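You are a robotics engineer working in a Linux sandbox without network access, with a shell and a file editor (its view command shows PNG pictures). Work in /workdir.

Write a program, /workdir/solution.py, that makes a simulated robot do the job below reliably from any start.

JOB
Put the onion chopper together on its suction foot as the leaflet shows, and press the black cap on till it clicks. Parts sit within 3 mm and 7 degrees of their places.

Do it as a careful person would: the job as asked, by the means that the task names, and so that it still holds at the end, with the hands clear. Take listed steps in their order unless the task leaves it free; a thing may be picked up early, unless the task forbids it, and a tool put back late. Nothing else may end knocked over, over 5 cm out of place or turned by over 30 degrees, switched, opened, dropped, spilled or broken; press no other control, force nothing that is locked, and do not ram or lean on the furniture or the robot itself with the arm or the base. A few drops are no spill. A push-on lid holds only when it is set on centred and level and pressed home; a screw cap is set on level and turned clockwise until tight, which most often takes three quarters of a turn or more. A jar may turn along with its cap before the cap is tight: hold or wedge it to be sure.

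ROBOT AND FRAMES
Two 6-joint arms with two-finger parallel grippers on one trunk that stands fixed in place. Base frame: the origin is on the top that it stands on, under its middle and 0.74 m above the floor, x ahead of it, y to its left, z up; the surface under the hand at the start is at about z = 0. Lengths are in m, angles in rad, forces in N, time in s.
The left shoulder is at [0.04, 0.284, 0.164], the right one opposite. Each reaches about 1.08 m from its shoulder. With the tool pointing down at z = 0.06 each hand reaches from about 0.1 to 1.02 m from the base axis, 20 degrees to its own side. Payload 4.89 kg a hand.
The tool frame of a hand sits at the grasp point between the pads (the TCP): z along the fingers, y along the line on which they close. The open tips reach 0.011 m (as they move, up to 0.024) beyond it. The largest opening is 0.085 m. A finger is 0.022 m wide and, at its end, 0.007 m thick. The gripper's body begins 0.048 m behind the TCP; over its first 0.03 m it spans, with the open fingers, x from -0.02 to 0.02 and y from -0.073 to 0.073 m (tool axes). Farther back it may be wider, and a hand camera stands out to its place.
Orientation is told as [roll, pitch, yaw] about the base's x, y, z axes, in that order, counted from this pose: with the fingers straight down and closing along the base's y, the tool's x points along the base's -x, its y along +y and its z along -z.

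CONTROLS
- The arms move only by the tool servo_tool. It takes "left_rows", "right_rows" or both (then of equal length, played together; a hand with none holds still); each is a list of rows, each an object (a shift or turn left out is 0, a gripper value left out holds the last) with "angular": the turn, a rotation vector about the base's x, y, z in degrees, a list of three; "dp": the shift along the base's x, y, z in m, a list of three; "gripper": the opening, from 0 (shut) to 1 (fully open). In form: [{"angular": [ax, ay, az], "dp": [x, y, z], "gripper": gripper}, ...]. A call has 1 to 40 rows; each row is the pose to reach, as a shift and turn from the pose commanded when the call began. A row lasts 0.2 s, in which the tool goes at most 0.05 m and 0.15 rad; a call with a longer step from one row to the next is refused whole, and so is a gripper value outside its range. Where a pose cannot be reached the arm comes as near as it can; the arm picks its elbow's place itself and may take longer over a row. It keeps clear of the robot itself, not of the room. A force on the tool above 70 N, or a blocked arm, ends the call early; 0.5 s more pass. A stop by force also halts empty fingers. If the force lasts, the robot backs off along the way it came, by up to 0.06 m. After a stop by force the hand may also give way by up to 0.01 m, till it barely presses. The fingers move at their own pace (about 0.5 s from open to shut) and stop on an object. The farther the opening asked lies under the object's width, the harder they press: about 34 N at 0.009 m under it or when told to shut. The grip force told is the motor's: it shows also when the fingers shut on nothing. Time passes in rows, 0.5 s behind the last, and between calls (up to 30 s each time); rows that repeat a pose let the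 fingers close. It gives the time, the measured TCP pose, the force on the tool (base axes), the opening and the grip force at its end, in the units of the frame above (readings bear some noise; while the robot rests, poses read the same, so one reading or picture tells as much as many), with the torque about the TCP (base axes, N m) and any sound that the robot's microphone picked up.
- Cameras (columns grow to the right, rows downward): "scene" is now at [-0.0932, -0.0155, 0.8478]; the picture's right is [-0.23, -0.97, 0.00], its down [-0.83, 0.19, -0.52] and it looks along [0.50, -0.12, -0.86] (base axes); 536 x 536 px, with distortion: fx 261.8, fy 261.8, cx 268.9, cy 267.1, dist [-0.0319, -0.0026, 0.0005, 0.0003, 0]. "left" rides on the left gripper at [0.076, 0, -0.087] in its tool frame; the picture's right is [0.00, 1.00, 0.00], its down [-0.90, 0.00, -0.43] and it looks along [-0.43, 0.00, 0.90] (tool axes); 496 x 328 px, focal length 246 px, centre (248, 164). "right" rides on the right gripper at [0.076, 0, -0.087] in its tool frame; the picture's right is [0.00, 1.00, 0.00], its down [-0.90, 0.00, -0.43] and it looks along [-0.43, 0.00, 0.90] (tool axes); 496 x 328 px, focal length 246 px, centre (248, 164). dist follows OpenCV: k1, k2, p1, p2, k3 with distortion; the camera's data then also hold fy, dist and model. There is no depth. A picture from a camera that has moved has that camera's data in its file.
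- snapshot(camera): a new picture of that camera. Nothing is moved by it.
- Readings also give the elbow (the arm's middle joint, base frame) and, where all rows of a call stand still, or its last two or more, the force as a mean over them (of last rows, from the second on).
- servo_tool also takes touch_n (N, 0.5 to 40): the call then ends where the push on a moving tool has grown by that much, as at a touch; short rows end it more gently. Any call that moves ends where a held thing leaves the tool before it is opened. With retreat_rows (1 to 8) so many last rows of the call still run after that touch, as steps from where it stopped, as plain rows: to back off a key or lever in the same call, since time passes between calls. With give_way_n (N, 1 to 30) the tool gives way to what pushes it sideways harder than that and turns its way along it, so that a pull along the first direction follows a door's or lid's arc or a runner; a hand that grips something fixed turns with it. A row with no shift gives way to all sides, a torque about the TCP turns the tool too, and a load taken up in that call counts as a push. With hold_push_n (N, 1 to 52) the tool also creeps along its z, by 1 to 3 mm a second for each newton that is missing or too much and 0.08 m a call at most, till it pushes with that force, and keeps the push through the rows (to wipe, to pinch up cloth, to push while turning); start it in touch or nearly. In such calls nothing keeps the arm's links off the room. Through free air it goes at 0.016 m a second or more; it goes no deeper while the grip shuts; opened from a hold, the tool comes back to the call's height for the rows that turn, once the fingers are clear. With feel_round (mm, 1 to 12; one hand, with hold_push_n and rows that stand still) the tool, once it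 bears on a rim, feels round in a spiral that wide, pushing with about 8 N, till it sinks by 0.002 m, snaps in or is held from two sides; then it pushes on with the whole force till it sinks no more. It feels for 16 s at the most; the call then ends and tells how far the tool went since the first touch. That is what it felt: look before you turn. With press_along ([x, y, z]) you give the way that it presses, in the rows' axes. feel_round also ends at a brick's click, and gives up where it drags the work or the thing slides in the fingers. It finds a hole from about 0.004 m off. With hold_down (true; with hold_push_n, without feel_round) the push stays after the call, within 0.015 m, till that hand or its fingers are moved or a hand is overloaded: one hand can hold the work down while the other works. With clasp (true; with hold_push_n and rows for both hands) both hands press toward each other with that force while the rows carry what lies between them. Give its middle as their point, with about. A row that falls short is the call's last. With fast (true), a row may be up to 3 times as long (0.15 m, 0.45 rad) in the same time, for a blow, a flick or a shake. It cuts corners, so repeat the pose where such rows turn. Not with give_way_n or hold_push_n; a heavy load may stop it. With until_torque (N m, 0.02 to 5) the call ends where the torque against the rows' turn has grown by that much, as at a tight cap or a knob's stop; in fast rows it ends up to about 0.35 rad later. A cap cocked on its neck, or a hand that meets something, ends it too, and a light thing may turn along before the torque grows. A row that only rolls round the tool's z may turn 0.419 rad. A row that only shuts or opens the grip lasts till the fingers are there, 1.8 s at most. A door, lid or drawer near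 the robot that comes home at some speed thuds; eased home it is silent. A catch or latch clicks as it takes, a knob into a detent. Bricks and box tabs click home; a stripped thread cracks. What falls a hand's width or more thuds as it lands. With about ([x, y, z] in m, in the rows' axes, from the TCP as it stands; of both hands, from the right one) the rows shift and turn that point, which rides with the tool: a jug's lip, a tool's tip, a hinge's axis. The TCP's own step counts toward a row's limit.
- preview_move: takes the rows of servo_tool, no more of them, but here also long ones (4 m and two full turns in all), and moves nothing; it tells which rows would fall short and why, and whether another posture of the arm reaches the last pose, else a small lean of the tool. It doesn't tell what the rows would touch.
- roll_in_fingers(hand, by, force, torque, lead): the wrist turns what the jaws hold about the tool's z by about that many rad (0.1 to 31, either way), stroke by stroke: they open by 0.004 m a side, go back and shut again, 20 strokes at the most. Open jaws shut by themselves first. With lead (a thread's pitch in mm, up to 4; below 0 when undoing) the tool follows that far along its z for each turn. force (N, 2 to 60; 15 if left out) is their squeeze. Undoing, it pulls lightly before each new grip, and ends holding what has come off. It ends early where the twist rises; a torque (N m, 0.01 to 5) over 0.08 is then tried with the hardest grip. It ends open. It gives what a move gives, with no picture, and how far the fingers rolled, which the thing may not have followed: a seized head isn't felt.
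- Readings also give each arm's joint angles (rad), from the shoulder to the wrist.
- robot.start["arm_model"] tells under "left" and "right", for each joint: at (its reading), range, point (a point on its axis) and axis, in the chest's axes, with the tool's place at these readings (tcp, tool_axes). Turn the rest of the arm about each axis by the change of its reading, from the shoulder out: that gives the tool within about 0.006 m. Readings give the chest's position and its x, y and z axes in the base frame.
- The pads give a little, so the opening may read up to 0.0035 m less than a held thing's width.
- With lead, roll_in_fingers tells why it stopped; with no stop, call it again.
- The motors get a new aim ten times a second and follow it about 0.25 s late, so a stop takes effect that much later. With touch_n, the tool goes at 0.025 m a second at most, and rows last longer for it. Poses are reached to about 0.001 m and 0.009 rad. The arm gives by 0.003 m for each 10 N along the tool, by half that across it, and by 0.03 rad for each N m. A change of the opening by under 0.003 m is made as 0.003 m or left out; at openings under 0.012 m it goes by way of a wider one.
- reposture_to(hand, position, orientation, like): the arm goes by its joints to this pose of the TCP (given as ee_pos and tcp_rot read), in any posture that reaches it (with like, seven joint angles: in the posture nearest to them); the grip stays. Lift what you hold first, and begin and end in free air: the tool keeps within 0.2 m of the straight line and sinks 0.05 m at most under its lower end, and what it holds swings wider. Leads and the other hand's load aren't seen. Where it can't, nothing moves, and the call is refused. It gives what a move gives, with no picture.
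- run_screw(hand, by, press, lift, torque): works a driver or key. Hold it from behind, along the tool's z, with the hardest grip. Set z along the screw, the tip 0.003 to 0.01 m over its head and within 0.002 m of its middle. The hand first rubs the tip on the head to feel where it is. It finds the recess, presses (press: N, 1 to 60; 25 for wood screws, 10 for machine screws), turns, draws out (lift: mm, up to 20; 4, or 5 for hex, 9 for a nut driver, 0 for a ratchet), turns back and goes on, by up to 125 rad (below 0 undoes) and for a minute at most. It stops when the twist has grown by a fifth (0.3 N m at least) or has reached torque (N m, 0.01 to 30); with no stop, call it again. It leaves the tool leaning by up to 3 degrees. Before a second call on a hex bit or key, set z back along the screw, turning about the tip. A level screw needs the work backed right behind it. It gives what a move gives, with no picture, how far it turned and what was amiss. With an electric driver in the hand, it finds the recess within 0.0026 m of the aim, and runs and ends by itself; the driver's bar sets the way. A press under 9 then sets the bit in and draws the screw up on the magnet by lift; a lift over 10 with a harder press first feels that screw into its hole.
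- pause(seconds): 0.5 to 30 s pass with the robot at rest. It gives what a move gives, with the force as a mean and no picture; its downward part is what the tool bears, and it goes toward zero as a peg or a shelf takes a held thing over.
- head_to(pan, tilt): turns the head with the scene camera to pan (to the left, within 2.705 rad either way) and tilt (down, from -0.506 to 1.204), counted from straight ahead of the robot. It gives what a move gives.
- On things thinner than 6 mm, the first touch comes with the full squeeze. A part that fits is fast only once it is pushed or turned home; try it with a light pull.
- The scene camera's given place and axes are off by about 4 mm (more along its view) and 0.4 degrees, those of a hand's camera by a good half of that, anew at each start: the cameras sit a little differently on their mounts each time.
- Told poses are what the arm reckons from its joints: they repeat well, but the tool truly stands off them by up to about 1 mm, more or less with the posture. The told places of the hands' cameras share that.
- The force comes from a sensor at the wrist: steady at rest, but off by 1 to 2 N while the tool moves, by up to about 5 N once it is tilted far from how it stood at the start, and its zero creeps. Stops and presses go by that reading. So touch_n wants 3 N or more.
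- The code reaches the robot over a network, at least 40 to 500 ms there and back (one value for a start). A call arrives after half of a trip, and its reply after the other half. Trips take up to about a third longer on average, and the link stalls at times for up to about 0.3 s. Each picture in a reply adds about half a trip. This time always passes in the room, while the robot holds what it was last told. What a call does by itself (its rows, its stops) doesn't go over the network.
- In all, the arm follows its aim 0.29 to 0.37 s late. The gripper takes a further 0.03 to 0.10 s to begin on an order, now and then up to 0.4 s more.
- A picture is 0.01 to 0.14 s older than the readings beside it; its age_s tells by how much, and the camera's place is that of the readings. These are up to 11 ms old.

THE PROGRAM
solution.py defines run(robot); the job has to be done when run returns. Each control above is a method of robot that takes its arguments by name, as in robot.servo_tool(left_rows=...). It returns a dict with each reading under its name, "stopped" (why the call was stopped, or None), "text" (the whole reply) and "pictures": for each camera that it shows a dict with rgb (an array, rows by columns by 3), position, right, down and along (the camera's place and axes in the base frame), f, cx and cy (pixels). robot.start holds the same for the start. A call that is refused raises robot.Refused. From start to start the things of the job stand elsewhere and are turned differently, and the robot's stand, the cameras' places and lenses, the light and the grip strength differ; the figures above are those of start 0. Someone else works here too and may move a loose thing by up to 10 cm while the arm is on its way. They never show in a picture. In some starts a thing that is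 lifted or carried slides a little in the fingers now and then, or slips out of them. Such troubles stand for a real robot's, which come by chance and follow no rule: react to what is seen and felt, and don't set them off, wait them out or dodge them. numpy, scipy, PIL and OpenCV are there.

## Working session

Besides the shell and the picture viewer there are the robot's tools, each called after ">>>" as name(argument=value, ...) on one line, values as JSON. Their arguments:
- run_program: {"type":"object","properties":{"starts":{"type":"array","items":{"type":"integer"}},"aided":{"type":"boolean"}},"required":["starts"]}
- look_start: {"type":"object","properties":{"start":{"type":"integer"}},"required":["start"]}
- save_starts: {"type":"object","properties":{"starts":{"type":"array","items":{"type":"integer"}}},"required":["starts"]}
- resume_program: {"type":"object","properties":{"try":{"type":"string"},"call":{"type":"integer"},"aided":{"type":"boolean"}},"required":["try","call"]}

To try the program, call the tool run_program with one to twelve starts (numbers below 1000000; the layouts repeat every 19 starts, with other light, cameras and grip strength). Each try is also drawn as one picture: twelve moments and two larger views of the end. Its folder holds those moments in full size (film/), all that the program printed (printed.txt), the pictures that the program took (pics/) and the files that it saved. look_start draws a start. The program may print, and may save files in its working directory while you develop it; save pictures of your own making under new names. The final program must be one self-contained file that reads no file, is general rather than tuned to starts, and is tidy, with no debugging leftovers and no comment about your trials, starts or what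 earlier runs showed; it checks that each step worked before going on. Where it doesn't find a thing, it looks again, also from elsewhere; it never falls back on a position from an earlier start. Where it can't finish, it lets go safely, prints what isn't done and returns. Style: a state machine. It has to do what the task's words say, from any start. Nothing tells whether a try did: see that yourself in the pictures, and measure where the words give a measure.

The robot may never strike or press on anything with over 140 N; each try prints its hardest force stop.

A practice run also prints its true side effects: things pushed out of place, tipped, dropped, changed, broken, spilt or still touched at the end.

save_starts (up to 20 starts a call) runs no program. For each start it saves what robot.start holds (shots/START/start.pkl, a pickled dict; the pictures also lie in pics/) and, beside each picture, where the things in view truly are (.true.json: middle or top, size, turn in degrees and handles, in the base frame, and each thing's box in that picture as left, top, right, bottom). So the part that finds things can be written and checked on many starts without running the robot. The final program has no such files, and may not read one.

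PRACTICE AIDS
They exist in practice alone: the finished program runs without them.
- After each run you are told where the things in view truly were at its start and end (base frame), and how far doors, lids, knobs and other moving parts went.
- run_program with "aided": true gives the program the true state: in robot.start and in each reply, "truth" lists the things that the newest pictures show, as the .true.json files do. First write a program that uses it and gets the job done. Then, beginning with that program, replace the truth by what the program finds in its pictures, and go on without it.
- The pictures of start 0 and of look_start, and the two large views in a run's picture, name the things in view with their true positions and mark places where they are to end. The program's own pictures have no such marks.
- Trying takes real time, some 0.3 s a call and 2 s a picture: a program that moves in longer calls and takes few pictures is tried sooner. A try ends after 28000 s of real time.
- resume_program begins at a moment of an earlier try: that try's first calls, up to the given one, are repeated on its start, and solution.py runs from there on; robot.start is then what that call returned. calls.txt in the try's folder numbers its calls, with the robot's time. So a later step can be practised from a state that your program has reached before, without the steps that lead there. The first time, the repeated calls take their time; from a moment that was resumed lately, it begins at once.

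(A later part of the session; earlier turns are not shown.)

```bash
cd /workdir; cat src/70_task.py
```

```text
# ---------------------------------------------------------------------------------------------
# The state machine
# ---------------------------------------------------------------------------------------------

LEAST_MATCH = 0.25
MOST_TRIES = 12         # for one part
HOVER = 0.09
CARRY_HEIGHT = 0.05     # of a part's underside

# What is tried, as (shift, shift, turn), while a part does not go on.
ROUND_NUDGES = [(0, 0, 0)] + [(r * np.cos(a), r * np.sin(a), 0) for r, offset in ((0.0017, 0), (0.003, 0.5), (0.0045, 0))
                              for a in (np.array([0, 3, 2, 5, 4, 1]) + offset) * np.pi / 3]
TURN_NUDGES = [(0, 0, np.radians(turn)) for turn in (0, 4, -4, 8, -8, 12, -12, 16, -16, 20, -20)]
SQUARE_NUDGES = TURN_NUDGES[:3] + ROUND_NUDGES[7:13] + TURN_NUDGES[3:]


class State(Enum):
    SURVEY = auto()
    CALIBRATE = auto()
    APPROACH = auto()
    AIM = auto()
    GRIP = auto()
    CARRY = auto()
    THREAD = auto()
    PRESS = auto()
    RELEASE = auto()
    CHECK = auto()
    SET_DOWN = auto()
    RECOVER = auto()
    FINISH = auto()
    END = auto()


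class Assembly:
    """Each state is the method of its name, and returns the next state."""

    def __init__(self, robot):
        self.arms = Arms(robot)
        self.scene = Scene(robot.start)
        self.todo = list(STEPS)
        self.hand = "left"          # the one at work; the other is parked
        self.grasp = None
        self.seat = None
        self.tries = 0
        self.spoiled = []           # (hand, tool) of the grasps at this part that did not work

    def run(self):
        state = State.SURVEY
        while state is not State.END:
            try:
                state = getattr(self, state.name.lower())()
            except (Setback, self.arms.robot.Refused) as trouble:
                print(f"{state.name} ({self.step.name if self.todo else 'end'}): {trouble}")
                self.tries += 1
                if state in (State.AIM, State.GRIP):
                    self.spoiled.append((self.hand, self.grasp.tool_at(self.scene.poses[self.step.name])))
                state = State.END if state is State.FINISH else State.RECOVER
        names = ", ".join(step.name for step in self.todo)
        print(f"Not done: fitting the {names}." if self.todo else "The chopper is together and the cap has clicked.")

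    @property
    def step(self):
        return self.todo[0]

    @property
    def fixed(self):
        """The things whose places are settled."""
        calibrated = len(self.scene.foot) == len(HANDS)
        return ["leaflet", "foot", *STEP_NAMES[:len(STEPS) - len(self.todo)]] if calibrated else []

    # Getting about

    def travel(self, goal, *beyond):
        """Goes to the goal clear of all things, if it and the poses beyond it are in reach."""
        arms, hand, scene = self.arms, self.hand, self.scene
        solid, lowest = empty_hand(round(arms.opening(hand), 3)), 0.18
        if arms.held_width:
            solid = loaded_hand(arms.held_width, self.step.name, self.grasp.hold)
            lowest = CARRY_HEIGHT + self.grasp.tool_at(np.eye(4))[2, 3]
        things = scene.points(scene.poses)
        for least in (lowest, 0.3):
            way = route(hand, arms.aim[hand], goal, solid, things, scene.around[hand], least)
            if way and arms.reaches(hand, way[::-1 - len(way) // 32][::-1] + list(beyond)):
                if not arms.follow(hand, way):
                    raise Setback(f"the {hand} arm was held up on its way")
                return True
        return False

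    def park(self, hand):
        if np.linalg.norm(self.arms.tool(hand)[:3, 3] - parking_pose(hand)[:3, 3]) > 0.02:
            self.hand = hand
            if not self.travel(parking_pose(hand)):
                raise Setback(f"the {hand} arm finds no way back")
            self.scene.note_robot(other_than(hand), robot_pieces(self.arms.reading, [hand]))

    def work_with(self, hand):
        self.park(other_than(hand))
        self.hand = hand

    def look_from(self, poses):
        return [self.arms.look(self.hand) for pose in poses if self.travel(pose)]

    # Finding things

    def survey(self):
        """Looks over the table, from further places if need be, and finds all that is not fixed."""
        scene, fixed, views = self.scene, self.fixed, []
        for hand in HANDS:
            self.arms.rise(hand, 0.33)
        for outlooks in OUTLOOKS:
            for hand in (self.hand, other_than(self.hand)):
                self.work_with(hand)
                views += self.look_from([tool_frame((x, SIDE[hand] * y, 0.39), SIDE[hand] * yaw, pitch)
                                         for x, y, yaw, pitch in outlooks])
            known = list(fixed)
            for name in [name for name in SHAPES if name not in fixed]:
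                score, pose = find(name, views, scene.pieces(known))
                if score > LEAST_MATCH:
                    scene.poses[name] = pose
                    known.append(name)
            if len(known) == len(SHAPES):
                break
        missing = {"leaflet", "foot", self.step.name} - set(known)
        if missing:
            print("Not found:", ", ".join(sorted(missing)))
            return State.FINISH
        return State.APPROACH if fixed else State.CALIBRATE

    def calibrate(self):
        """Each hand looks at the foot from all round, which tells the foot's place and how its camera sits."""
        scene = self.scene
        for hand in (self.hand, other_than(self.hand)):
            self.work_with(hand)
            place = scene.poses["foot"][:3, 3]
            heading = wrist_of(hand, tool_frame(place))[1]
            views = self.look_from([tool_frame(place + height * UP, heading + turn) for height, turn in
                                    ((0.25, -1.57), (0.15, -1.57), (0.15, 0), (0.15, 1.57), (0.25, 1.57))])
            if len(views) < 3:
                raise Setback("the foot is out of reach")
            agreement, mount, foot = calibrate(views, SHAPES["foot"], scene.poses["foot"], scene.pieces(scene.all_but("foot")))
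            if agreement < 0.5:
                raise Setback("the foot's outline does not fit")
            self.arms.mount[hand] = mount
            scene.foot[hand] = scene.poses["foot"] = foot
        return State.APPROACH

    # Picking a part up

    def approach(self):
        """Takes the cheapest grasp that is in reach, and brings the hand over the part."""
        name = self.step.name
        self.tries += 1
        if self.tries > MOST_TRIES:
            return State.FINISH
        if name not in self.scene.poses:
            return State.SURVEY
        for leeway in (0.006, 0):
            passed = list(self.spoiled) if leeway else []
            for grasp, pose in islice(self.scene.pickups(self.step), 100):
                tool = grasp.tool_at(pose)
                if all(hand != grasp.hand or abs(tool - other).max() > 0.1 for hand, other in passed):
                    passed.append((grasp.hand, tool))
                    self.work_with(grasp.hand)
                    descent = [moved(tool, (x * leeway, y * leeway, z)) for z in (0.07, 0.035, 0)
                               for x, y in ((-1, 1), (-1, -1))]
                    if self.travel(raised(tool, HOVER), *descent):
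                        self.grasp, self.scene.poses[name] = grasp, pose
                        return State.AIM
        raise Setback("there is no way to grip it")

    def aim(self):
        """Measures the part from close by; it may have been moved since it was last seen."""
        name, scene = self.step.name, self.scene
        shape, known, others = SHAPES[name], scene.poses[name], scene.pieces(scene.all_but(name))
        view = self.arms.look(self.hand)
        score, pose = find(name, [view], others)
        stayed = score > 0 and np.linalg.norm(pose[:3, 3] - known[:3, 3]) < 0.01
        if score < LEAST_MATCH / (1 + stayed):
            raise Setback("it is not where it was")
        turn = wrap(yaw_of(pose) - yaw_of(known), shape.period) if shape.period else 0.0
        guess = frame(pose[:3, 3], yaw_of(known) + turn)
        agreement, scene.poses[name] = fit([view], shape, guess, [0.01, 0.01, 0, 0, 0, 0.2 * bool(shape.period)], others)
        if not stayed or abs(turn) > (0.2 if self.step.keyed else 0.5):
            return State.APPROACH
        if agreement < 0.35:
            raise Setback("its outline does not fit")
        return State.GRIP

    def grip(self):
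        arms, hand, grasp = self.arms, self.hand, self.grasp
        tool = grasp.tool_at(self.scene.poses[self.step.name])
        arms.set_fingers(hand, grasp.opening)
        arms.settle(hand, raised(tool, 0.065))
        if not arms.move(hand, tool, step=0.004, touch_n=5):
            raise Setback("the fingers did not get down to it")
        arms.set_fingers(hand, 0)
        if abs(arms.opening(hand) - grasp.width) > 0.004:
            arms.set_fingers(hand, grasp.opening)
            raise Setback("the fingers did not shut to its width")
        arms.held_width = grasp.width
        del self.scene.poses[self.step.name]
        return State.CARRY if grasp.direct else State.SET_DOWN

    def has_slid(self):
        """Looks at the part in the fingers, and takes note where it no longer sits as it did."""
        grasp, name = self.grasp, self.step.name
        agreement, hold = measure_hold(self.arms.look(self.hand), name, grasp.hold)
        change = np.linalg.inv(grasp.hold) @ hold
        if lean_of(change) < (0.125 if self.step.entry == SPINDLE_TOP else 0.025):
            change = frame(change[:3, 3], yaw_of(change))
        shift, turn = np.linalg.norm(change[:3, 3] * (1, 1, 0.7)), max(lean_of(change), abs(yaw_of(change)))
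        slid = agreement > 0.45 and (shift > 0.0027 or turn > 0.04)
        if slid:
            grasp.hold = grasp.hold @ change
        return slid

    # Fitting it

    def carry(self):
        step, grasp = self.step, self.grasp
        for _, self.seat in self.scene.seats(step, grasp)[:6]:
            lowest = raised(self.seat, self.scene.stopping_height(step, grasp, self.seat))
            if self.travel(grasp.tool_at(at_height(self.seat, step.entry + 0.025)), grasp.tool_at(lowest)):
                return State.THREAD
        return State.SET_DOWN

    def thread(self):
        """Lowers the part by feel; where it is held up, lifts it a little and tries close by."""
        arms, hand, grasp, step = self.arms, self.hand, self.grasp, self.step
        nudges, tried = SQUARE_NUDGES if step.keyed else ROUND_NUDGES, 0
        arms.heard = ""
        for _ in range(len(nudges) + 4):
            tried = 0 if self.has_slid() else tried
            if tried == len(nudges) or lean_of(grasp.tool_at(self.seat) @ FINGERS_DOWN) > MOST_LEAN_TO_FIT + 0.15:
                break
            seat = self.seat @ frame((*nudges[tried][:2], 0), nudges[tried][2])
            tool, stop = grasp.tool_at(seat), self.scene.stopping_height(step, grasp, seat)
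            arms.settle(hand, raised(tool, min(arms.tool(hand)[2, 3] - tool[2, 3], step.entry + 0.006 - step.seat)))
            arms.move(hand, raised(tool, stop), step=0.002, touch_n=10)
            short = arms.tool(hand)[2, 3] - tool[2, 3] - max(stop, 0)
            if short < (0.007 if step.name == "cap" else 0.004):
                self.seat = seat
                return State.PRESS if step.name == "cap" else State.RELEASE
            arms.move(hand, raised(arms.aim[hand], 0.006))
            tried += 1
        raise Setback("it does not go on")

    def press(self):
        """Presses the cap till it clicks: in the grip, and failing that with the shut fingertips."""
        arms, hand = self.arms, self.hand
        arms.servo(hand, [{}] * 15, hold_push_n=30, press_along=[0, 0, -1])
        if not arms.has_clicked():
            self.let_go()
            tips = tool_frame(self.seat[:3, 3] + (0.016 + fingertip_reach(0)) * UP, yaw_of(arms.tool(hand) @ FINGERS_DOWN))
            arms.set_fingers(hand, 0)
            arms.settle(hand, raised(tips, 0.015))
            arms.move(hand, tips, step=0.002, touch_n=8)
            arms.servo(hand, [{}] * 15, hold_push_n=40)
            if not arms.has_clicked():
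                raise Setback("it did not click")
        return State.RELEASE

    def let_go(self):
        self.arms.set_fingers(self.hand, self.grasp.width + RELEASE_GAP)
        self.arms.rise(self.hand, 0.2)
        self.arms.set_fingers(self.hand, FULL_OPENING)

    def release(self):
        """Lets go; before that, the crank is turned with the works to where the leaflet draws it."""
        if self.step.name == "crank":
            height = self.arms.tool(self.hand)[2, 3] + 0.001
            self.seat = self.scene.foot[self.hand] @ frame(self.step.seat * UP, self.step.yaw)
            self.arms.settle(self.hand, at_height(self.grasp.tool_at(self.seat), height))
            self.scene.spindle_yaw = 0.0
        self.let_go()
        return State.CHECK

    def check(self):
        """Sees from two sides or more that the part is down in its seat, and how the spindle stands now."""
        arms, hand, scene, step = self.arms, self.hand, self.scene, self.step
        shape, foot = SHAPES[step.name], scene.foot[hand]
        seat = foot @ frame(step.seat * UP, yaw_of(self.seat))
        top = step.seat + np.vstack(shape.pieces)[:, 2].max()
        spindle = foot @ frame(STEPS[1].seat * UP, scene.spindle_yaw)
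        bare = Shape("black", shaft(min((top - STEPS[1].seat) / MM, 110)), period=np.pi / 2)
        on_spindle = step.entry == SPINDLE_TOP and step.name != "cap"
        sides = [tool_frame(foot[:3, 3] + 0.19 * UP, scene.spindle_yaw + np.pi / 8 + k * np.pi / 4) for k in range(8)]
        sides.sort(key=lambda side: abs(twist_of(hand, side) - twist_of(hand, arms.tool(hand))))
        for pair in (sides[:2], sides[2:4], sides[4:6]):
            views = self.look_from(pair)
            agreement, pose = fit(views, shape, seat, [0.002, 0.002, 0.003, 0, 0, 0.1 * bool(shape.period)],
                                  placed(bare, spindle) if on_spindle else [])
            if agreement > 0.35 and np.linalg.norm(pose[:3, 3] - seat[:3, 3]) < 0.005:
                break
        else:
            raise Setback("it is not seen in its seat")
        if on_spindle:
            agreement, pose = best_fit(views, bare, [spindle @ frame(yaw=turn) for turn in (0, -0.2, 0.2)], [0.001, 0.001, 0, 0, 0, 0.1])
        if step.name == "spindle" or on_spindle and agreement > 0.5:
            scene.spindle_yaw += wrap(yaw_of(pose) - scene.spindle_yaw, np.pi / 2)
        scene.poses[step.name] = seat
        self.todo.pop(0)
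        self.tries, self.spoiled = 0, []
        return State.APPROACH if self.todo else State.FINISH

    # When it does not go straight

    def set_down(self):
        """Stands the held part on a free spot, where it can be gripped anew."""
        arms, hand, grasp, name = self.arms, self.hand, self.grasp, self.step.name
        for spot in islice(self.scene.free_spots(name, grasp, arms.tool(hand)[:3, 3]), 0, 100, 5):
            if self.travel(grasp.tool_at(raised(spot, 0.03)), grasp.tool_at(spot)):
                self.has_slid()
                arms.settle(hand, grasp.tool_at(raised(spot, 0.015)))
                arms.move(hand, grasp.tool_at(raised(spot, -0.004)), step=0.002, touch_n=5)
                self.let_go()
                self.scene.poses[name] = spot
                return State.APPROACH
        raise Setback("there is no room to set it down")

    def recover(self):
        """Frees the hand after a setback, and starts the step afresh."""
        if self.tries > MOST_TRIES + 2:
            return State.FINISH
        if self.arms.held_width:
            return State.SET_DOWN
        self.arms.rise(self.hand, 0.25)
        self.arms.set_fingers(self.hand, FULL_OPENING)
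        return State.SURVEY

    def finish(self):
        """Lowers whatever is still held till it rests, and takes the hand away."""
        if self.arms.held_width:
            floor = self.grasp.tool_at(np.eye(4))[2, 3]
            self.arms.move(self.hand, at_height(self.arms.tool(self.hand), floor), step=0.004, touch_n=5)
            self.let_go()
        self.arms.rise(self.hand, 0.25)
        self.park(self.hand)
        return State.END


def run(robot):
    Assembly(robot).run()
```

```bash
cd /workdir; cat dev/inject.py dev/x3.py dev/rec.py dev/mk.sh dev/common.py dev/data.py dev/show.py dev/ev.py
```

```text
# ---- drop test ----
_rng = np.random.default_rng(); _drop = {'on': False, 'n': {}, 'pending': None}
def _landing(name):
    t = _truth.get(name)
    return (t['centre'], t['tilt'], t['foot_top_z']) if t else None
_carry, _follow = Assembly.carry, Arms.follow
def _carry2(self):
    n = _drop['n'].get(self.step.name, 0)
    if self.step.name in _drop['parts'] and n < _drop['times']:
        _drop['on'] = self.step.name; _drop['n'][self.step.name] = n + 1; self.tries = 0
    return _carry(self)
def _follow2(self, hand, poses, **options):
    if not _drop['on']: return _follow(self, hand, poses, **options)
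    name, _drop['on'] = _drop['on'], False
    lo, hi = _drop['span']; k = int(_rng.uniform(lo, hi) * len(poses)) + 1
    head = max(0, k - 30)
    if head: _follow(self, hand, poses[:head])
    rows = rows_for(self.aim[hand], (poses + poses[-1:] * 3)[head:k + 3])
    for r in rows[k - head:]: r['gripper'] = (self.held_width + 0.01) / 0.085
    self.held_width = None
    self.servo(hand, rows)
    self.look(hand); _truth.pop(name, None)
    _drop['pending'] = name; log('DROP', name, k, len(poses), poses[min(k, len(poses)) - 1][:3, 3])
    raise Setback('test drop')
Assembly.carry, Arms.follow = _carry2, _follow2
_survey = Assembly.survey
def _survey2(self):
    o = _survey(self); name, _drop['pending'] = _drop['pending'], None
    if name:
        t = _landing(name); log('LANDED', name, t)
        if _drop.get('skip') and (not t or t[1] > 2 or t[2][0] > 0.002):
            self.todo.pop(0); self.scene.poses.pop(name, None)
            return State.APPROACH if self.todo and name not in ('bowl', 'spindle') else State.END
        if _drop.get('stop') and (not t or t[1] > 2 or t[2][0] > 0.002): return State.END
    return o
Assembly.survey = _survey2
print = lambda *a: log('PRINT', *a)
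_drop.update(parts=STEP_NAMES[2:], times=3, span=(0, 1), skip=True)
_check = Assembly.check
def _check2(self):
    try: return _check(self)
    except Setback:
        self.scene.poses[self.step.name] = self.seat; self.todo.pop(0)
        return State.APPROACH if self.todo else State.END
Assembly.check = _check2


# ---- development recorder ----
import time as _time, pickle as _pickle
class _Rec:
    def __init__(s, robot):
        s._r = robot; s.start = robot.start; s.Refused = robot.Refused; s.log = [('start', {}, robot.start)]; s.n = 0
    def note(s, tag, **k): s.log.append(('note', dict(k, tag=tag), {}))
    def __getattr__(s, n):
        f = getattr(s._r, n)
        def g(**k):
            o = f(**k); s.log.append((n, k, o)); s.n += 1
            if n == 'preview_move' and 'fall short' in o['text']: log('  unreachable', o['text'][:150].replace('\n', ' '))
            if o.get('heard'): log('  heard', o['heard'])
            if o.get('stopped') and 'as much as was asked' not in o['stopped']: log('  STOPPED', o['stopped'][:90])
            if o.get('truth'):
                _truth.update({_SHORT.get(t['name'], t['name']): t for t in o['truth']})
            return o
        return g
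_SHORT={'crank chopper bowl':'bowl','square spindle':'spindle','green paddle':'green','spacer ring':'spacer','orange paddle':'orange','splash guard':'guard','crank chopper lid':'lid','spindle cap':'cap'}
_lines = []; _rec = None; _truth = {}; _depth = [0]; _job = None
def log(*a, **k):
    def f(x):
        if isinstance(x, (float, np.floating)): return f'{x:.2f}'
        if isinstance(x, np.ndarray): return '[' + ' '.join(f'{v:.1f}' if abs(x).max() > 1 else f'{v:.3f}' for v in x.ravel()) + ']'
        return str(x)
    _lines.append(f'{_rec.n:3d} ' + ' '.join(map(f, a))); _rec.note(_lines[-1], **k)
def _delta(a, b):
    d = np.linalg.inv(a) @ b
    return np.r_[d[:3, 3] * 1000, np.degrees(cv2.Rodrigues(d[:3, :3])[0].ravel())].round(1) + 1e-9
def _fmt(v): return '[' + ' '.join(f'{x:.1f}' for x in v) + ']'
def _wrap(name, say):
    f = globals()[name]
    def g(*a, **k):
        _depth[0] += 1; t = _time.process_time()
        try: o = f(*a, **k)
        finally: _depth[0] -= 1
        if not _depth[0]: say(o, *a, **k)
        return o
    globals()[name] = g
def _nm(shape): return next((n for n, s in SHAPES.items() if s is shape), 'shaft')
_wrap('find', lambda o, name, views, *a, **k: log('  find', name, len(views), o[0], None if o[1] is None else o[1][:3, 3] * 1000, None if o[1] is None else np.degrees(lean_of(o[1]))))
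_wrap('fit', lambda o, views, shape, guess, *a, **k: log('  fit', _nm(shape), o[0], _fmt(_delta(guess, o[1])), pose=o[1]))
_wrap('best_fit', lambda o, views, shape, guesses, *a, **k: log('  bestfit', _nm(shape), o[0], _fmt(_delta(guesses[0], o[1])), np.degrees(yaw_of(o[1])), _truth.get('spindle', {}).get('yaw'), pose=o[1]))
_wrap('measure_hold', lambda o, view, name, hold: log('  hold', name, o[0], _fmt(_delta(hold, o[1])), hold=hold))
_wrap('calibrate', lambda o, *a: log('  cal', o[0], o[2][:2, 3] * 1000, mount=o[1], foot=o[2], hand=a[0][0].hand))
def _state(name):
    f = getattr(Assembly, name)
    def g(self):
        t = _time.process_time()
        try: o = f(self)
        except Exception as e:
            log(name.upper(), 'RAISED', repr(e)[:200]); raise
        x = []
        if name == 'approach' and o is State.AIM:
            tool = self.grasp.tool_at(self.scene.poses[self.step.name])
            x = [self.step.name, self.hand, tool[:3, 3], 'lean', lean_of(tool @ FINGERS_DOWN), 'twist', twist_of(self.hand, tool), round(self.grasp.opening * 1000), self.grasp.direct]
        if name == 'thread': x = ['short', ((self.arms.tool(self.hand) @ self.grasp.hold)[2, 3] - self.step.seat) * 1000]
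        log(name.upper(), '->', o.name, *x, f'cpu {_time.process_time() - t:.1f}')
        return o
    setattr(Assembly, name, g)
for _s in State:
    if _s is not State.END: _state(_s.name.lower())
_run = run
def run(robot):
    global _rec
    _rec = _Rec(robot); _lines.clear()
    try: _run(_rec)
    finally:
        _pickle.dump(_rec.log, open('log.pkl', 'wb')); open('log.txt', 'w').write('\n'.join(_lines) + '\n')
#!/bin/bash
cd /workdir; cat src/*.py dev/rec.py > solution.py; python3 -m py_compile solution.py && rm -rf __pycache__
import sys,glob,types,pickle
sys.path.insert(0,'/workdir/dev')
from data import *
def build(files=None):
    src=''.join(open(f).read() for f in sorted(glob.glob('/workdir/src/*.py')))
    open('/workdir/dev/sol.py','w').write(src)
build()
from sol import *
import sol
def view(s,mount=None):
    h=s['hand']; r=s['read']
    return View(s['pic'],h,r,np.eye(4) if mount is None else mount)
def up(v,k=2): return cv2.resize(np.clip(v.rgb,0,255).astype(np.uint8),None,fx=k,fy=k,interpolation=cv2.INTER_CUBIC)
def draw(v,im,pieces,k=2,col=(0,255,255)):
    for p in pieces:
        px=(v.project(p)+0.5)*k-0.5
        cv2.polylines(im,[cv2.convexHull(np.int32(np.clip(px,-4000,4000)*16))],True,col,1,cv2.LINE_AA,4)
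def grid(ims,n,name='/workdir/pics/b.png'):
    H=max(i.shape[0] for i in ims);W=max(i.shape[1] for i in ims)
    ims=[np.pad(i,((0,H-i.shape[0]),(0,W-i.shape[1]),(0,0))) for i in ims]
    ims=ims+[ims[0]*0]*(-len(ims)%n)
    cv2.imwrite(name,np.vstack([np.hstack(ims[i:i+n]) for i in range(0,len(ims),n)])[...,::-1])
def old(run):
    return [dict(hand=h,pic=p,read=r,tag=t) for t,h,p,r in pickle.load(open(f'/workdir/runs/{run}/log.pkl','rb'))]
def notes(L,tag):
    """yields (index of last snapshot, note dict, words, mounts) for notes with this tag"""
    i=-1; M={}; s=None
    for n,k,o in L:
        if n!='note':
            i+=1
            if n=='snapshot': s=i
            continue
        w=k['tag'].split()
        if w[1]=='cal': M[k['hand']]=k['mount']
        if w[1]==tag: yield s,k,w,dict(M)
def vat(L,i,M):
    s=snap_at(L,i); v=view(s,M.get(s['hand'])); v.truth=s['truth']; return v
import pickle,glob,numpy as np
SHORT={'crank chopper bowl':'bowl','square spindle':'spindle','green paddle':'green','spacer ring':'spacer','orange paddle':'orange','splash guard':'guard','crank chopper lid':'lid','crank':'crank','spindle cap':'cap','leaflet':'leaflet'}
def load(d): return pickle.load(open(d+'/log.pkl','rb'))
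def snaps(L):
    out=[];tag=None;last=L[0][2]
    for n,k,o in L:
        if n=='note': tag=k
        if 'left_ee_pos' in o: last=o
        if n=='snapshot':
            h=k['camera']; out.append(dict(hand=h,pic=o['pictures'][h],read=last,tag=tag,truth=o.get('truth'))); tag=None
    return out
def truth(L):
    T={}
    for n,k,o in L:
        for t in o.get('truth',[]) or []:
            c=np.array(t['centre']); y=np.radians(t['yaw']); n=SHORT.get(t['name'],t['name'])
            if n=='crank': c[:2]-=0.030*np.array([np.cos(y),np.sin(y)])
            T[n]=np.array([c[0],c[1],y])
    return T
def surveys(): return sorted(glob.glob('/workdir/runs/009_*')+glob.glob('/workdir/runs/010_*'))
def calls(L): return [e for e in L if e[0]!='note']
def snap_at(L,i):
    C=calls(L); n,k,o=C[i]; assert n=='snapshot',n
    last=[e[2] for e in C[:i] if 'left_ee_pos' in e[2]][-1]
    return dict(hand=k['camera'],pic=o['pictures'][k['camera']],read=last,truth={SHORT.get(t['name'],t['name']):t for t in o.get('truth') or []})
import sys; sys.path.insert(0,'/workdir/dev')
from common import *
import glob
d=glob.glob('/workdir/runs/'+sys.argv[1])[0]; ims=[]; L=load(d)
for a in sys.argv[2:]:
    im=snap_at(L,int(a))['pic']['rgb'].copy()
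    k=1.1 if len(sys.argv)>6 else 1.5
    im=cv2.resize(im,None,fx=k,fy=k,interpolation=cv2.INTER_CUBIC); cv2.putText(im,a,(5,22),0,0.8,(255,255,0),2); ims.append(im)
grid(ims,3 if len(ims)>4 else 2)
"""summarise logs: python3 ev.py '018_*' [-m]"""
import sys,glob,re,collections,numpy as np
M=collections.defaultdict(list)
for d in sorted(sum([glob.glob('/workdir/runs/'+a) for a in sys.argv[1:] if a[0]!='-'],[])):
    try: L=open(d+'/log.txt').read().split('\n')
    except FileNotFoundError: continue
    out=[]; holds=0; pend=[]
    for l in L:
        w=l.split()
        if len(w)<2: continue
        num=lambda: [float(x) for x in re.search(r'\[(.*?)\]',l).group(1).split()]
        if w[1] in('find','fit','bestfit','hold','cal'): pend.append(l)
        if w[1]=='hold':
            holds+=1; v=num()
            if max(map(abs,v[:3]))>2.7 or max(map(abs,v[3:]))>3 or float(w[3])<0.5: out.append(l)
        if w[1] in('STOPPED',) or 'RAISED' in l or (w[1]=='heard' and w[2]!='snap'): out.append(l[:130])
        if w[1].isupper() and w[1]!='STOPPED':
            ok='RAISED' not in l
            if w[1]=='THREAD' and holds>1: out.append(l+f' tries {holds}')
            if w[1]=='APPROACH' and len(w)>9 and (float(w[w.index('lean')+1])>0 or 'False' in w): out.append(l)
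            if w[1]=='AIM' and w[3]!='GRIP': out+=pend+[l]
            if w[1]=='CHECK' and sum(' fit ' in p for p in pend)>1: out+=pend
            for p in pend:
                u=p.split()
                if not ok: continue
                if u[1]=='cal': M['cal'].append((float(u[2]),d[-7:]))
                elif u[1]=='find': M[f'{w[1]} find {u[2]}'].append((float(u[4]),d[-7:]))
                else: M[f'{w[1]} {u[1]} {u[2]}'].append((float(u[3]),d[-7:]))
                if w[1]=='CHECK' and u[1]=='fit': M['-dist '+u[2]].append((-np.linalg.norm([float(x) for x in re.search(r'\[(.*?)\]',p).group(1).split()][:3]),d[-7:]))
            if w[1]=='THREAD' and ok and float(w[5])<9: M['-short'].append((-float(w[5]),d[-7:]))
            pend=[]; holds=0
    if '-q' not in sys.argv:
        print('==',d.split('/')[-1]); [print('  ',' '.join(o.split())) for o in out[:14]]
if '-m' in sys.argv:
    G=collections.defaultdict(list)
    for k,v in M.items(): v.sort(); G[k.rsplit(' ',1)[0]].append(f'{k.split()[-1]} {v[0][0]:.2f}({v[0][1].split("t")[-1]})/{v[len(v)//2][0]:.2f}')
    for k,v in G.items(): print(k+':',', '.join(v))
```

```bash
cd /workdir; for d in runs/019_*; do echo == $d; grep -E 'DROP|LANDED|PRINT|RAISED' $d/log.txt | cut -c1-190; done
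```

```text
== runs/019_start51
119 DROP green 7 34 [0.491 0.202 0.079]
119 CARRY RAISED Setback('test drop')
119 PRINT CARRY (green): test drop
143 LANDED green ([0.492, 0.209, 0.01], 0, [0.0, 0.02])
157 DROP green 18 33 [0.420 0.058 0.150]
157 CARRY RAISED Setback('test drop')
157 PRINT CARRY (green): test drop
181 LANDED green ([0.415, 0.06, 0.01], 0, [0.0, 0.02])
195 DROP green 10 18 [0.392 0.010 0.195]
195 CARRY RAISED Setback('test drop')
195 PRINT CARRY (green): test drop
219 LANDED green ([0.478, -0.007, 0.01], 0, [0.0, 0.02])
255 DROP spacer 16 21 [0.334 -0.003 0.150]
255 CARRY RAISED Setback('test drop')
255 PRINT CARRY (spacer): test drop
279 LANDED spacer ([0.279, 0.108, 0.007], 180, [0.0, 0.014])
293 DROP orange 19 25 [0.339 0.009 0.195]
293 CARRY RAISED Setback('test drop')
293 PRINT CARRY (orange): test drop
317 LANDED orange ([0.345, 0.036, 0.01], 180, [0.0, 0.02])
331 DROP guard 12 21 [0.305 -0.124 0.150]
331 CARRY RAISED Setback('test drop')
331 PRINT CARRY (guard): test drop
355 LANDED guard ([0.301, -0.133, 0.021], 18, [-0.002, 0.044])
365 DROP lid 8 22 [0.417 -0.211 0.150]
365 CARRY RAISED Setback('test drop')
365 PRINT CARRY (lid): test drop
389 LANDED lid ([0.419, -0.211, 0.015], 0, [0.0, 0.03])
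403 DROP lid 2 19 [0.419 -0.212 0.090]
403 CARRY RAISED Setback('test drop')
403 PRINT CARRY (lid): test drop
427 LANDED lid ([0.418, -0.212, 0.015], 0, [0.0, 0.03])
441 DROP lid 15 19 [0.384 -0.099 0.210]
441 CARRY RAISED Setback('test drop')
441 PRINT CARRY (lid): test drop
465 LANDED lid ([0.495, -0.304, 0.015], 180, [0.0, 0.03])
471 GRIP RAISED Setback('the fingers did not get down to it')
471 PRINT GRIP (crank): the fingers did not get down to it
501 GRIP RAISED Setback('the fingers did not get down to it')
501 PRINT GRIP (crank): the fingers did not get down to it
531 GRIP RAISED Setback('the fingers did not get down to it')
531 PRINT GRIP (crank): the fingers did not get down to it
584 DROP crank 26 28 [0.342 -0.018 0.195]
584 CARRY RAISED Setback('test drop')
584 PRINT CARRY (crank): test drop
629 PRINT Not found: crank
629 LANDED crank ([0.371, -0.046, 0.041], 88, [0.012, 0.07])
643 DROP cap 9 17 [0.252 -0.090 0.150]
643 CARRY RAISED Setback('test drop')
643 PRINT CARRY (cap): test drop
667 LANDED cap ([0.254, -0.09, 0.008], 0, [0.0, 0.016])
681 DROP cap 12 19 [0.307 -0.072 0.165]
681 CARRY RAISED Setback('test drop')
681 PRINT CARRY (cap): test drop
705 LANDED cap ([-0.035, -0.263, 0.008], 180, [0.0, 0.016])
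705 PRINT The chopper is together and the cap has clicked.
== runs/019_start52
112 DROP green 9 23 [0.375 0.079 0.135]
112 CARRY RAISED Setback('test drop')
112 PRINT CARRY (green): test drop
136 LANDED green ([0.375, 0.083, 0.01], 0, [0.0, 0.02])
150 DROP green 19 20 [0.370 -0.050 0.198]
150 CARRY RAISED Setback('test drop')
150 PRINT CARRY (green): test drop
195 PRINT Not found: green
195 LANDED green ([0.371, -0.05, 0.036], 0, [0.026, 0.046])
205 DROP spacer 18 22 [0.359 0.017 0.172]
205 CARRY RAISED Setback('test drop')
205 PRINT CARRY (spacer): test drop
229 LANDED spacer ([0.341, 0.124, 0.007], 180, [0.0, 0.014])
243 DROP orange 2 30 [0.450 0.380 0.079]
243 CARRY RAISED Setback('test drop')
243 PRINT CARRY (orange): test drop
267 LANDED orange ([0.453, 0.383, 0.01], 0, [0.0, 0.02])
281 DROP orange 20 30 [0.388 0.046 0.150]
281 CARRY RAISED Setback('test drop')
281 PRINT CARRY (orange): test drop
305 LANDED orange ([0.389, 0.039, 0.01], 0, [0.0, 0.02])
305 APPROACH RAISED Setback('there is no way to grip it')
305 PRINT APPROACH (orange): there is no way to grip it
327 APPROACH RAISED Setback('there is no way to grip it')
327 PRINT APPROACH (orange): there is no way to grip it
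349 APPROACH RAISED Setback('there is no way to grip it')
349 PRINT APPROACH (orange): there is no way to grip it
371 APPROACH RAISED Setback('there is no way to grip it')
371 PRINT APPROACH (orange): there is no way to grip it
393 APPROACH RAISED Setback('there is no way to grip it')
393 PRINT APPROACH (orange): there is no way to grip it
415 APPROACH RAISED Setback('there is no way to grip it')
415 PRINT APPROACH (orange): there is no way to grip it
440 PRINT Not done: fitting the orange, guard, lid, crank, cap.
== runs/019_start53
120 DROP green 6 31 [0.265 0.116 0.079]
120 CARRY RAISED Setback('test drop')
120 PRINT CARRY (green): test drop
144 LANDED green ([0.271, 0.104, 0.01], 0, [0.0, 0.02])
158 DROP green 22 27 [0.357 -0.027 0.195]
158 CARRY RAISED Setback('test drop')
158 PRINT CARRY (green): test drop
203 PRINT Not found: green
203 LANDED green ([0.396, -0.048, 0.037], 117, [0.012, 0.062])
213 DROP spacer 3 22 [0.450 0.176 0.076]
213 CARRY RAISED Setback('test drop')
213 PRINT CARRY (spacer): test drop
237 LANDED spacer ([0.449, 0.183, 0.007], 0, [0.0, 0.014])
249 GRIP RAISED Setback('the fingers did not shut to its width')
249 PRINT GRIP (spacer): the fingers did not shut to its width
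287 DROP spacer 7 23 [0.379 0.091 0.076]
287 CARRY RAISED Setback('test drop')
287 PRINT CARRY (spacer): test drop
311 LANDED spacer ([0.384, 0.099, 0.007], 0, [0.0, 0.014])
325 DROP spacer 14 18 [0.377 0.019 0.195]
325 CARRY RAISED Setback('test drop')
325 PRINT CARRY (spacer): test drop
349 LANDED spacer ([0.385, 0.04, 0.007], 0, [0.0, 0.014])
392 DROP orange 5 27 [0.462 0.294 0.079]
392 CARRY RAISED Setback('test drop')
392 PRINT CARRY (orange): test drop
416 LANDED orange ([0.466, 0.305, 0.01], 0, [0.0, 0.02])
430 DROP orange 23 28 [0.379 -0.018 0.195]
430 CARRY RAISED Setback('test drop')
430 PRINT CARRY (orange): test drop
475 PRINT Not found: orange
475 LANDED orange ([0.373, -0.022, 0.051], 33, [0.016, 0.085])
485 DROP guard 4 24 [0.152 -0.229 0.078]
485 CARRY RAISED Setback('test drop')
485 PRINT CARRY (guard): test drop
509 LANDED guard ([0.138, -0.241, 0.007], 0, [0.0, 0.014])
523 DROP guard 17 23 [0.303 -0.105 0.195]
523 CARRY RAISED Setback('test drop')
523 PRINT CARRY (guard): test drop
547 LANDED guard ([0.301, -0.173, 0.007], 0, [0.0, 0.014])
557 DROP guard 5 18 [0.301 -0.174 0.150]
557 CARRY RAISED Setback('test drop')
557 PRINT CARRY (guard): test drop
581 LANDED guard ([0.303, -0.17, 0.007], 0, [0.0, 0.014])
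618 CHECK RAISED Setback('it is not seen in its seat')
628 DROP lid 2 22 [0.482 -0.235 0.087]
628 CARRY RAISED Setback('test drop')
628 PRINT CARRY (lid): test drop
652 LANDED lid ([0.484, -0.234, 0.015], 0, [0.0, 0.03])
666 DROP lid 13 22 [0.427 -0.144 0.165]
666 CARRY RAISED Setback('test drop')
666 PRINT CARRY (lid): test drop
690 LANDED lid ([0.451, -0.185, 0.015], 0, [0.0, 0.03])
704 DROP lid 10 21 [0.428 -0.149 0.180]
704 CARRY RAISED Setback('test drop')
704 PRINT CARRY (lid): test drop
728 LANDED lid ([0.433, -0.155, 0.024], 10, [-0.003, 0.052])
742 DROP crank 6 30 [0.244 -0.151 0.135]
742 CARRY RAISED Setback('test drop')
742 PRINT CARRY (crank): test drop
766 LANDED crank ([0.228, -0.168, 0.022], 0, [0.0, 0.044])
780 DROP crank 9 27 [0.261 -0.132 0.076]
780 CARRY RAISED Setback('test drop')
780 PRINT CARRY (crank): test drop
804 LANDED crank ([0.257, -0.133, 0.022], 0, [0.0, 0.044])
818 DROP crank 1 26 [0.226 -0.132 0.051]
818 CARRY RAISED Setback('test drop')
818 PRINT CARRY (crank): test drop
842 LANDED crank ([0.253, -0.134, 0.022], 0, [0.0, 0.044])
855 CARRY RAISED Setback('it slipped out of the fingers')
855 PRINT CARRY (crank): it slipped out of the fingers
917 CHECK RAISED Setback('it is not seen in its seat')
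927 DROP cap 5 19 [0.486 -0.115 0.105]
927 CARRY RAISED Setback('test drop')
927 PRINT CARRY (cap): test drop
951 LANDED cap ([0.569, -0.141, 0.008], 0, [0.0, 0.016])
965 DROP cap 15 19 [0.416 -0.074 0.195]
965 CARRY RAISED Setback('test drop')
965 PRINT CARRY (cap): test drop
1010 PRINT Not found: cap
1010 LANDED cap ([0.392, -0.061, 0.084], 153, [0.07, 0.098])
1010 PRINT The chopper is together and the cap has clicked.
== runs/019_start54
111 DROP green 6 28 [0.384 0.262 0.079]
111 CARRY RAISED Setback('test drop')
111 PRINT CARRY (green): test drop
135 LANDED green ([0.387, 0.267, 0.01], 0, [0.0, 0.02])
149 DROP green 11 26 [0.378 0.134 0.103]
149 CARRY RAISED Setback('test drop')
149 PRINT CARRY (green): test drop
173 LANDED green ([0.38, 0.134, 0.01], 0, [0.0, 0.02])
187 DROP green 10 20 [0.376 0.080 0.172]
187 CARRY RAISED Setback('test drop')
187 PRINT CARRY (green): test drop
211 LANDED green ([0.244, 0.164, 0.015], 90, [-0.011, 0.04])
221 GRIP RAISED Setback('the fingers did not get down to it')
221 PRINT GRIP (spacer): the fingers did not get down to it
255 GRIP RAISED Setback('the fingers did not get down to it')
255 PRINT GRIP (spacer): the fingers did not get down to it
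293 DROP spacer 3 19 [0.245 0.205 0.076]
293 CARRY RAISED Setback('test drop')
293 PRINT CARRY (spacer): test drop
317 LANDED spacer ([0.246, 0.205, 0.007], 0, [0.0, 0.014])
331 DROP spacer 17 19 [0.338 0.053 0.195]
331 CARRY RAISED Setback('test drop')
331 PRINT CARRY (spacer): test drop
355 LANDED spacer ([0.299, 0.111, 0.007], 0, [0.0, 0.014])
369 DROP spacer 2 18 [0.299 0.112 0.076]
369 CARRY RAISED Setback('test drop')
369 PRINT CARRY (spacer): test drop
393 LANDED spacer ([0.307, 0.107, 0.007], 0, [0.0, 0.014])
431 CHECK RAISED Setback('it is not seen in its seat')
441 DROP orange 10 31 [0.466 0.191 0.079]
441 CARRY RAISED Setback('test drop')
441 PRINT CARRY (orange): test drop
465 LANDED orange ([0.472, 0.19, 0.01], 0, [0.0, 0.02])
479 DROP orange 1 24 [0.471 0.189 0.054]
479 CARRY RAISED Setback('test drop')
479 PRINT CARRY (orange): test drop
503 LANDED orange ([0.471, 0.19, 0.01], 0, [0.0, 0.02])
517 DROP orange 13 24 [0.409 0.072 0.165]
517 CARRY RAISED Setback('test drop')
517 PRINT CARRY (orange): test drop
541 LANDED orange ([0.396, 0.102, 0.01], 0, [0.0, 0.02])
579 CHECK RAISED Setback('it is not seen in its seat')
592 DROP guard 3 28 [0.408 -0.483 0.078]
592 CARRY RAISED Setback('test drop')
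592 PRINT CARRY (guard): test drop
616 LANDED guard ([0.41, -0.48, 0.007], 0, [0.0, 0.014])
629 DROP guard 18 28 [0.381 -0.134 0.150]
629 CARRY RAISED Setback('test drop')
629 PRINT CARRY (guard): test drop
653 LANDED guard ([0.378, -0.132, 0.017], 13, [-0.003, 0.037])
667 DROP lid 9 19 [0.425 -0.093 0.165]
667 CARRY RAISED Setback('test drop')
667 PRINT CARRY (lid): test drop
691 LANDED lid ([0.433, -0.113, 0.017], 2, [0.0, 0.034])
705 DROP lid 6 20 [0.432 -0.113 0.165]
705 CARRY RAISED Setback('test drop')
705 PRINT CARRY (lid): test drop
729 LANDED lid ([0.433, -0.117, 0.017], 2, [-0.001, 0.034])
743 DROP lid 17 18 [0.370 0.000 0.206]
743 CARRY RAISED Setback('test drop')
743 PRINT CARRY (lid): test drop
788 PRINT Not found: lid
788 LANDED lid ([0.37, -0.001, 0.103], 0, [0.088, 0.118])
799 DROP crank 34 40 [0.375 -0.065 0.165]
799 CARRY RAISED Setback('test drop')
799 PRINT CARRY (crank): test drop
823 LANDED crank ([0.419, -0.122, 0.013], 88, [-0.006, 0.032])
837 DROP cap 14 19 [0.347 -0.054 0.150]
837 CARRY RAISED Setback('test drop')
837 PRINT CARRY (cap): test drop
861 LANDED cap ([0.363, -0.087, 0.013], 85, [-0.005, 0.03])
861 PRINT The chopper is together and the cap has clicked.
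== runs/019_start55
119 DROP green 15 28 [0.331 -0.073 0.135]
119 CARRY RAISED Setback('test drop')
119 PRINT CARRY (green): test drop
143 LANDED green ([0.332, -0.068, 0.01], 0, [0.0, 0.02])
154 DROP green 39 40 [0.321 -0.200 0.198]
154 CARRY RAISED Setback('test drop')
154 PRINT CARRY (green): test drop
199 PRINT Not found: green
199 LANDED green ([0.322, -0.2, 0.036], 0, [0.026, 0.046])
210 DROP spacer 33 33 [0.319 -0.201 0.197]
210 CARRY RAISED Setback('test drop')
210 PRINT CARRY (spacer): test drop
255 PRINT Not found: spacer
255 LANDED spacer ([0.322, -0.199, 0.053], 0, [0.046, 0.06])
265 DROP orange 24 38 [0.278 -0.132 0.150]
265 CARRY RAISED Setback('test drop')
265 PRINT CARRY (orange): test drop
289 LANDED orange ([0.271, -0.107, 0.01], 0, [0.0, 0.02])
289 APPROACH RAISED Setback('there is no way to grip it')
289 PRINT APPROACH (orange): there is no way to grip it
311 APPROACH RAISED Setback('there is no way to grip it')
311 PRINT APPROACH (orange): there is no way to grip it
333 APPROACH RAISED Setback('there is no way to grip it')
333 PRINT APPROACH (orange): there is no way to grip it
355 APPROACH RAISED Setback('there is no way to grip it')
355 PRINT APPROACH (orange): there is no way to grip it
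377 APPROACH RAISED Setback('there is no way to grip it')
377 PRINT APPROACH (orange): there is no way to grip it
399 APPROACH RAISED Setback('there is no way to grip it')
399 PRINT APPROACH (orange): there is no way to grip it
424 PRINT Not done: fitting the orange, guard, lid, crank, cap.
== runs/019_start56
115 DROP green 24 25 [0.369 -0.051 0.198]
115 CARRY RAISED Setback('test drop')
115 PRINT CARRY (green): test drop
160 PRINT Not found: green
160 LANDED green ([0.371, -0.049, 0.036], 0, [0.026, 0.046])
174 DROP spacer 18 26 [0.436 0.057 0.150]
174 CARRY RAISED Setback('test drop')
174 PRINT CARRY (spacer): test drop
198 LANDED spacer ([0.455, 0.049, 0.007], 0, [0.0, 0.014])
212 DROP spacer 10 19 [0.419 0.008 0.150]
212 CARRY RAISED Setback('test drop')
212 PRINT CARRY (spacer): test drop
236 LANDED spacer ([0.421, 0.164, 0.016], 90, [-0.006, 0.037])
246 DROP orange 1 28 [0.126 -0.039 0.056]
246 CARRY RAISED Setback('test drop')
246 PRINT CARRY (orange): test drop
270 LANDED orange ([0.126, -0.035, 0.01], 0, [0.0, 0.02])
284 DROP orange 5 28 [0.160 -0.041 0.081]
284 CARRY RAISED Setback('test drop')
284 PRINT CARRY (orange): test drop
308 LANDED orange ([0.169, -0.035, 0.01], 0, [0.0, 0.02])
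322 DROP orange 4 27 [0.184 -0.038 0.079]
322 CARRY RAISED Setback('test drop')
322 PRINT CARRY (orange): test drop
346 LANDED orange ([0.211, -0.039, 0.01], 0, [0.0, 0.02])
384 CHECK RAISED Setback('it is not seen in its seat')
394 DROP guard 7 23 [0.393 -0.261 0.078]
394 CARRY RAISED Setback('test drop')
394 PRINT CARRY (guard): test drop
418 LANDED guard ([0.393, -0.264, 0.015], 10, [-0.004, 0.034])
428 DROP lid 8 26 [0.232 -0.196 0.090]
428 CARRY RAISED Setback('test drop')
428 PRINT CARRY (lid): test drop
452 LANDED lid ([0.234, -0.197, 0.015], 0, [0.0, 0.03])
462 DROP lid 6 22 [0.268 -0.159 0.115]
462 CARRY RAISED Setback('test drop')
462 PRINT CARRY (lid): test drop
507 LANDED lid ([0.268, -0.159, 0.023], 9, [-0.003, 0.049])
513 GRIP RAISED Setback('the fingers did not get down to it')
513 PRINT GRIP (crank): the fingers did not get down to it
564 GRIP RAISED Setback('the fingers did not get down to it')
564 PRINT GRIP (crank): the fingers did not get down to it
619 GRIP RAISED Setback('the fingers did not get down to it')
619 PRINT GRIP (crank): the fingers did not get down to it
674 GRIP RAISED Setback('the fingers did not get down to it')
674 PRINT GRIP (crank): the fingers did not get down to it
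725 GRIP RAISED Setback('the fingers did not get down to it')
725 PRINT GRIP (crank): the fingers did not get down to it
780 DROP crank 13 22 [0.392 -0.114 0.165]
780 CARRY RAISED Setback('test drop')
780 PRINT CARRY (crank): test drop
825 LANDED crank ([0.456, -0.217, 0.01], 159, [-0.027, 0.047])
828 AIM RAISED Setback('it is not where it was')
828 PRINT AIM (cap): it is not where it was
873 PRINT Not found: cap
876 PRINT Not done: fitting the cap.
```

```bash
cd /workdir; dev/mk.sh; tail -3 solution.py
```

```text
    try: _run(_rec)
    finally:
        _pickle.dump(_rec.log, open('log.pkl', 'wb')); open('log.txt', 'w').write('\n'.join(_lines) + '\n')
```

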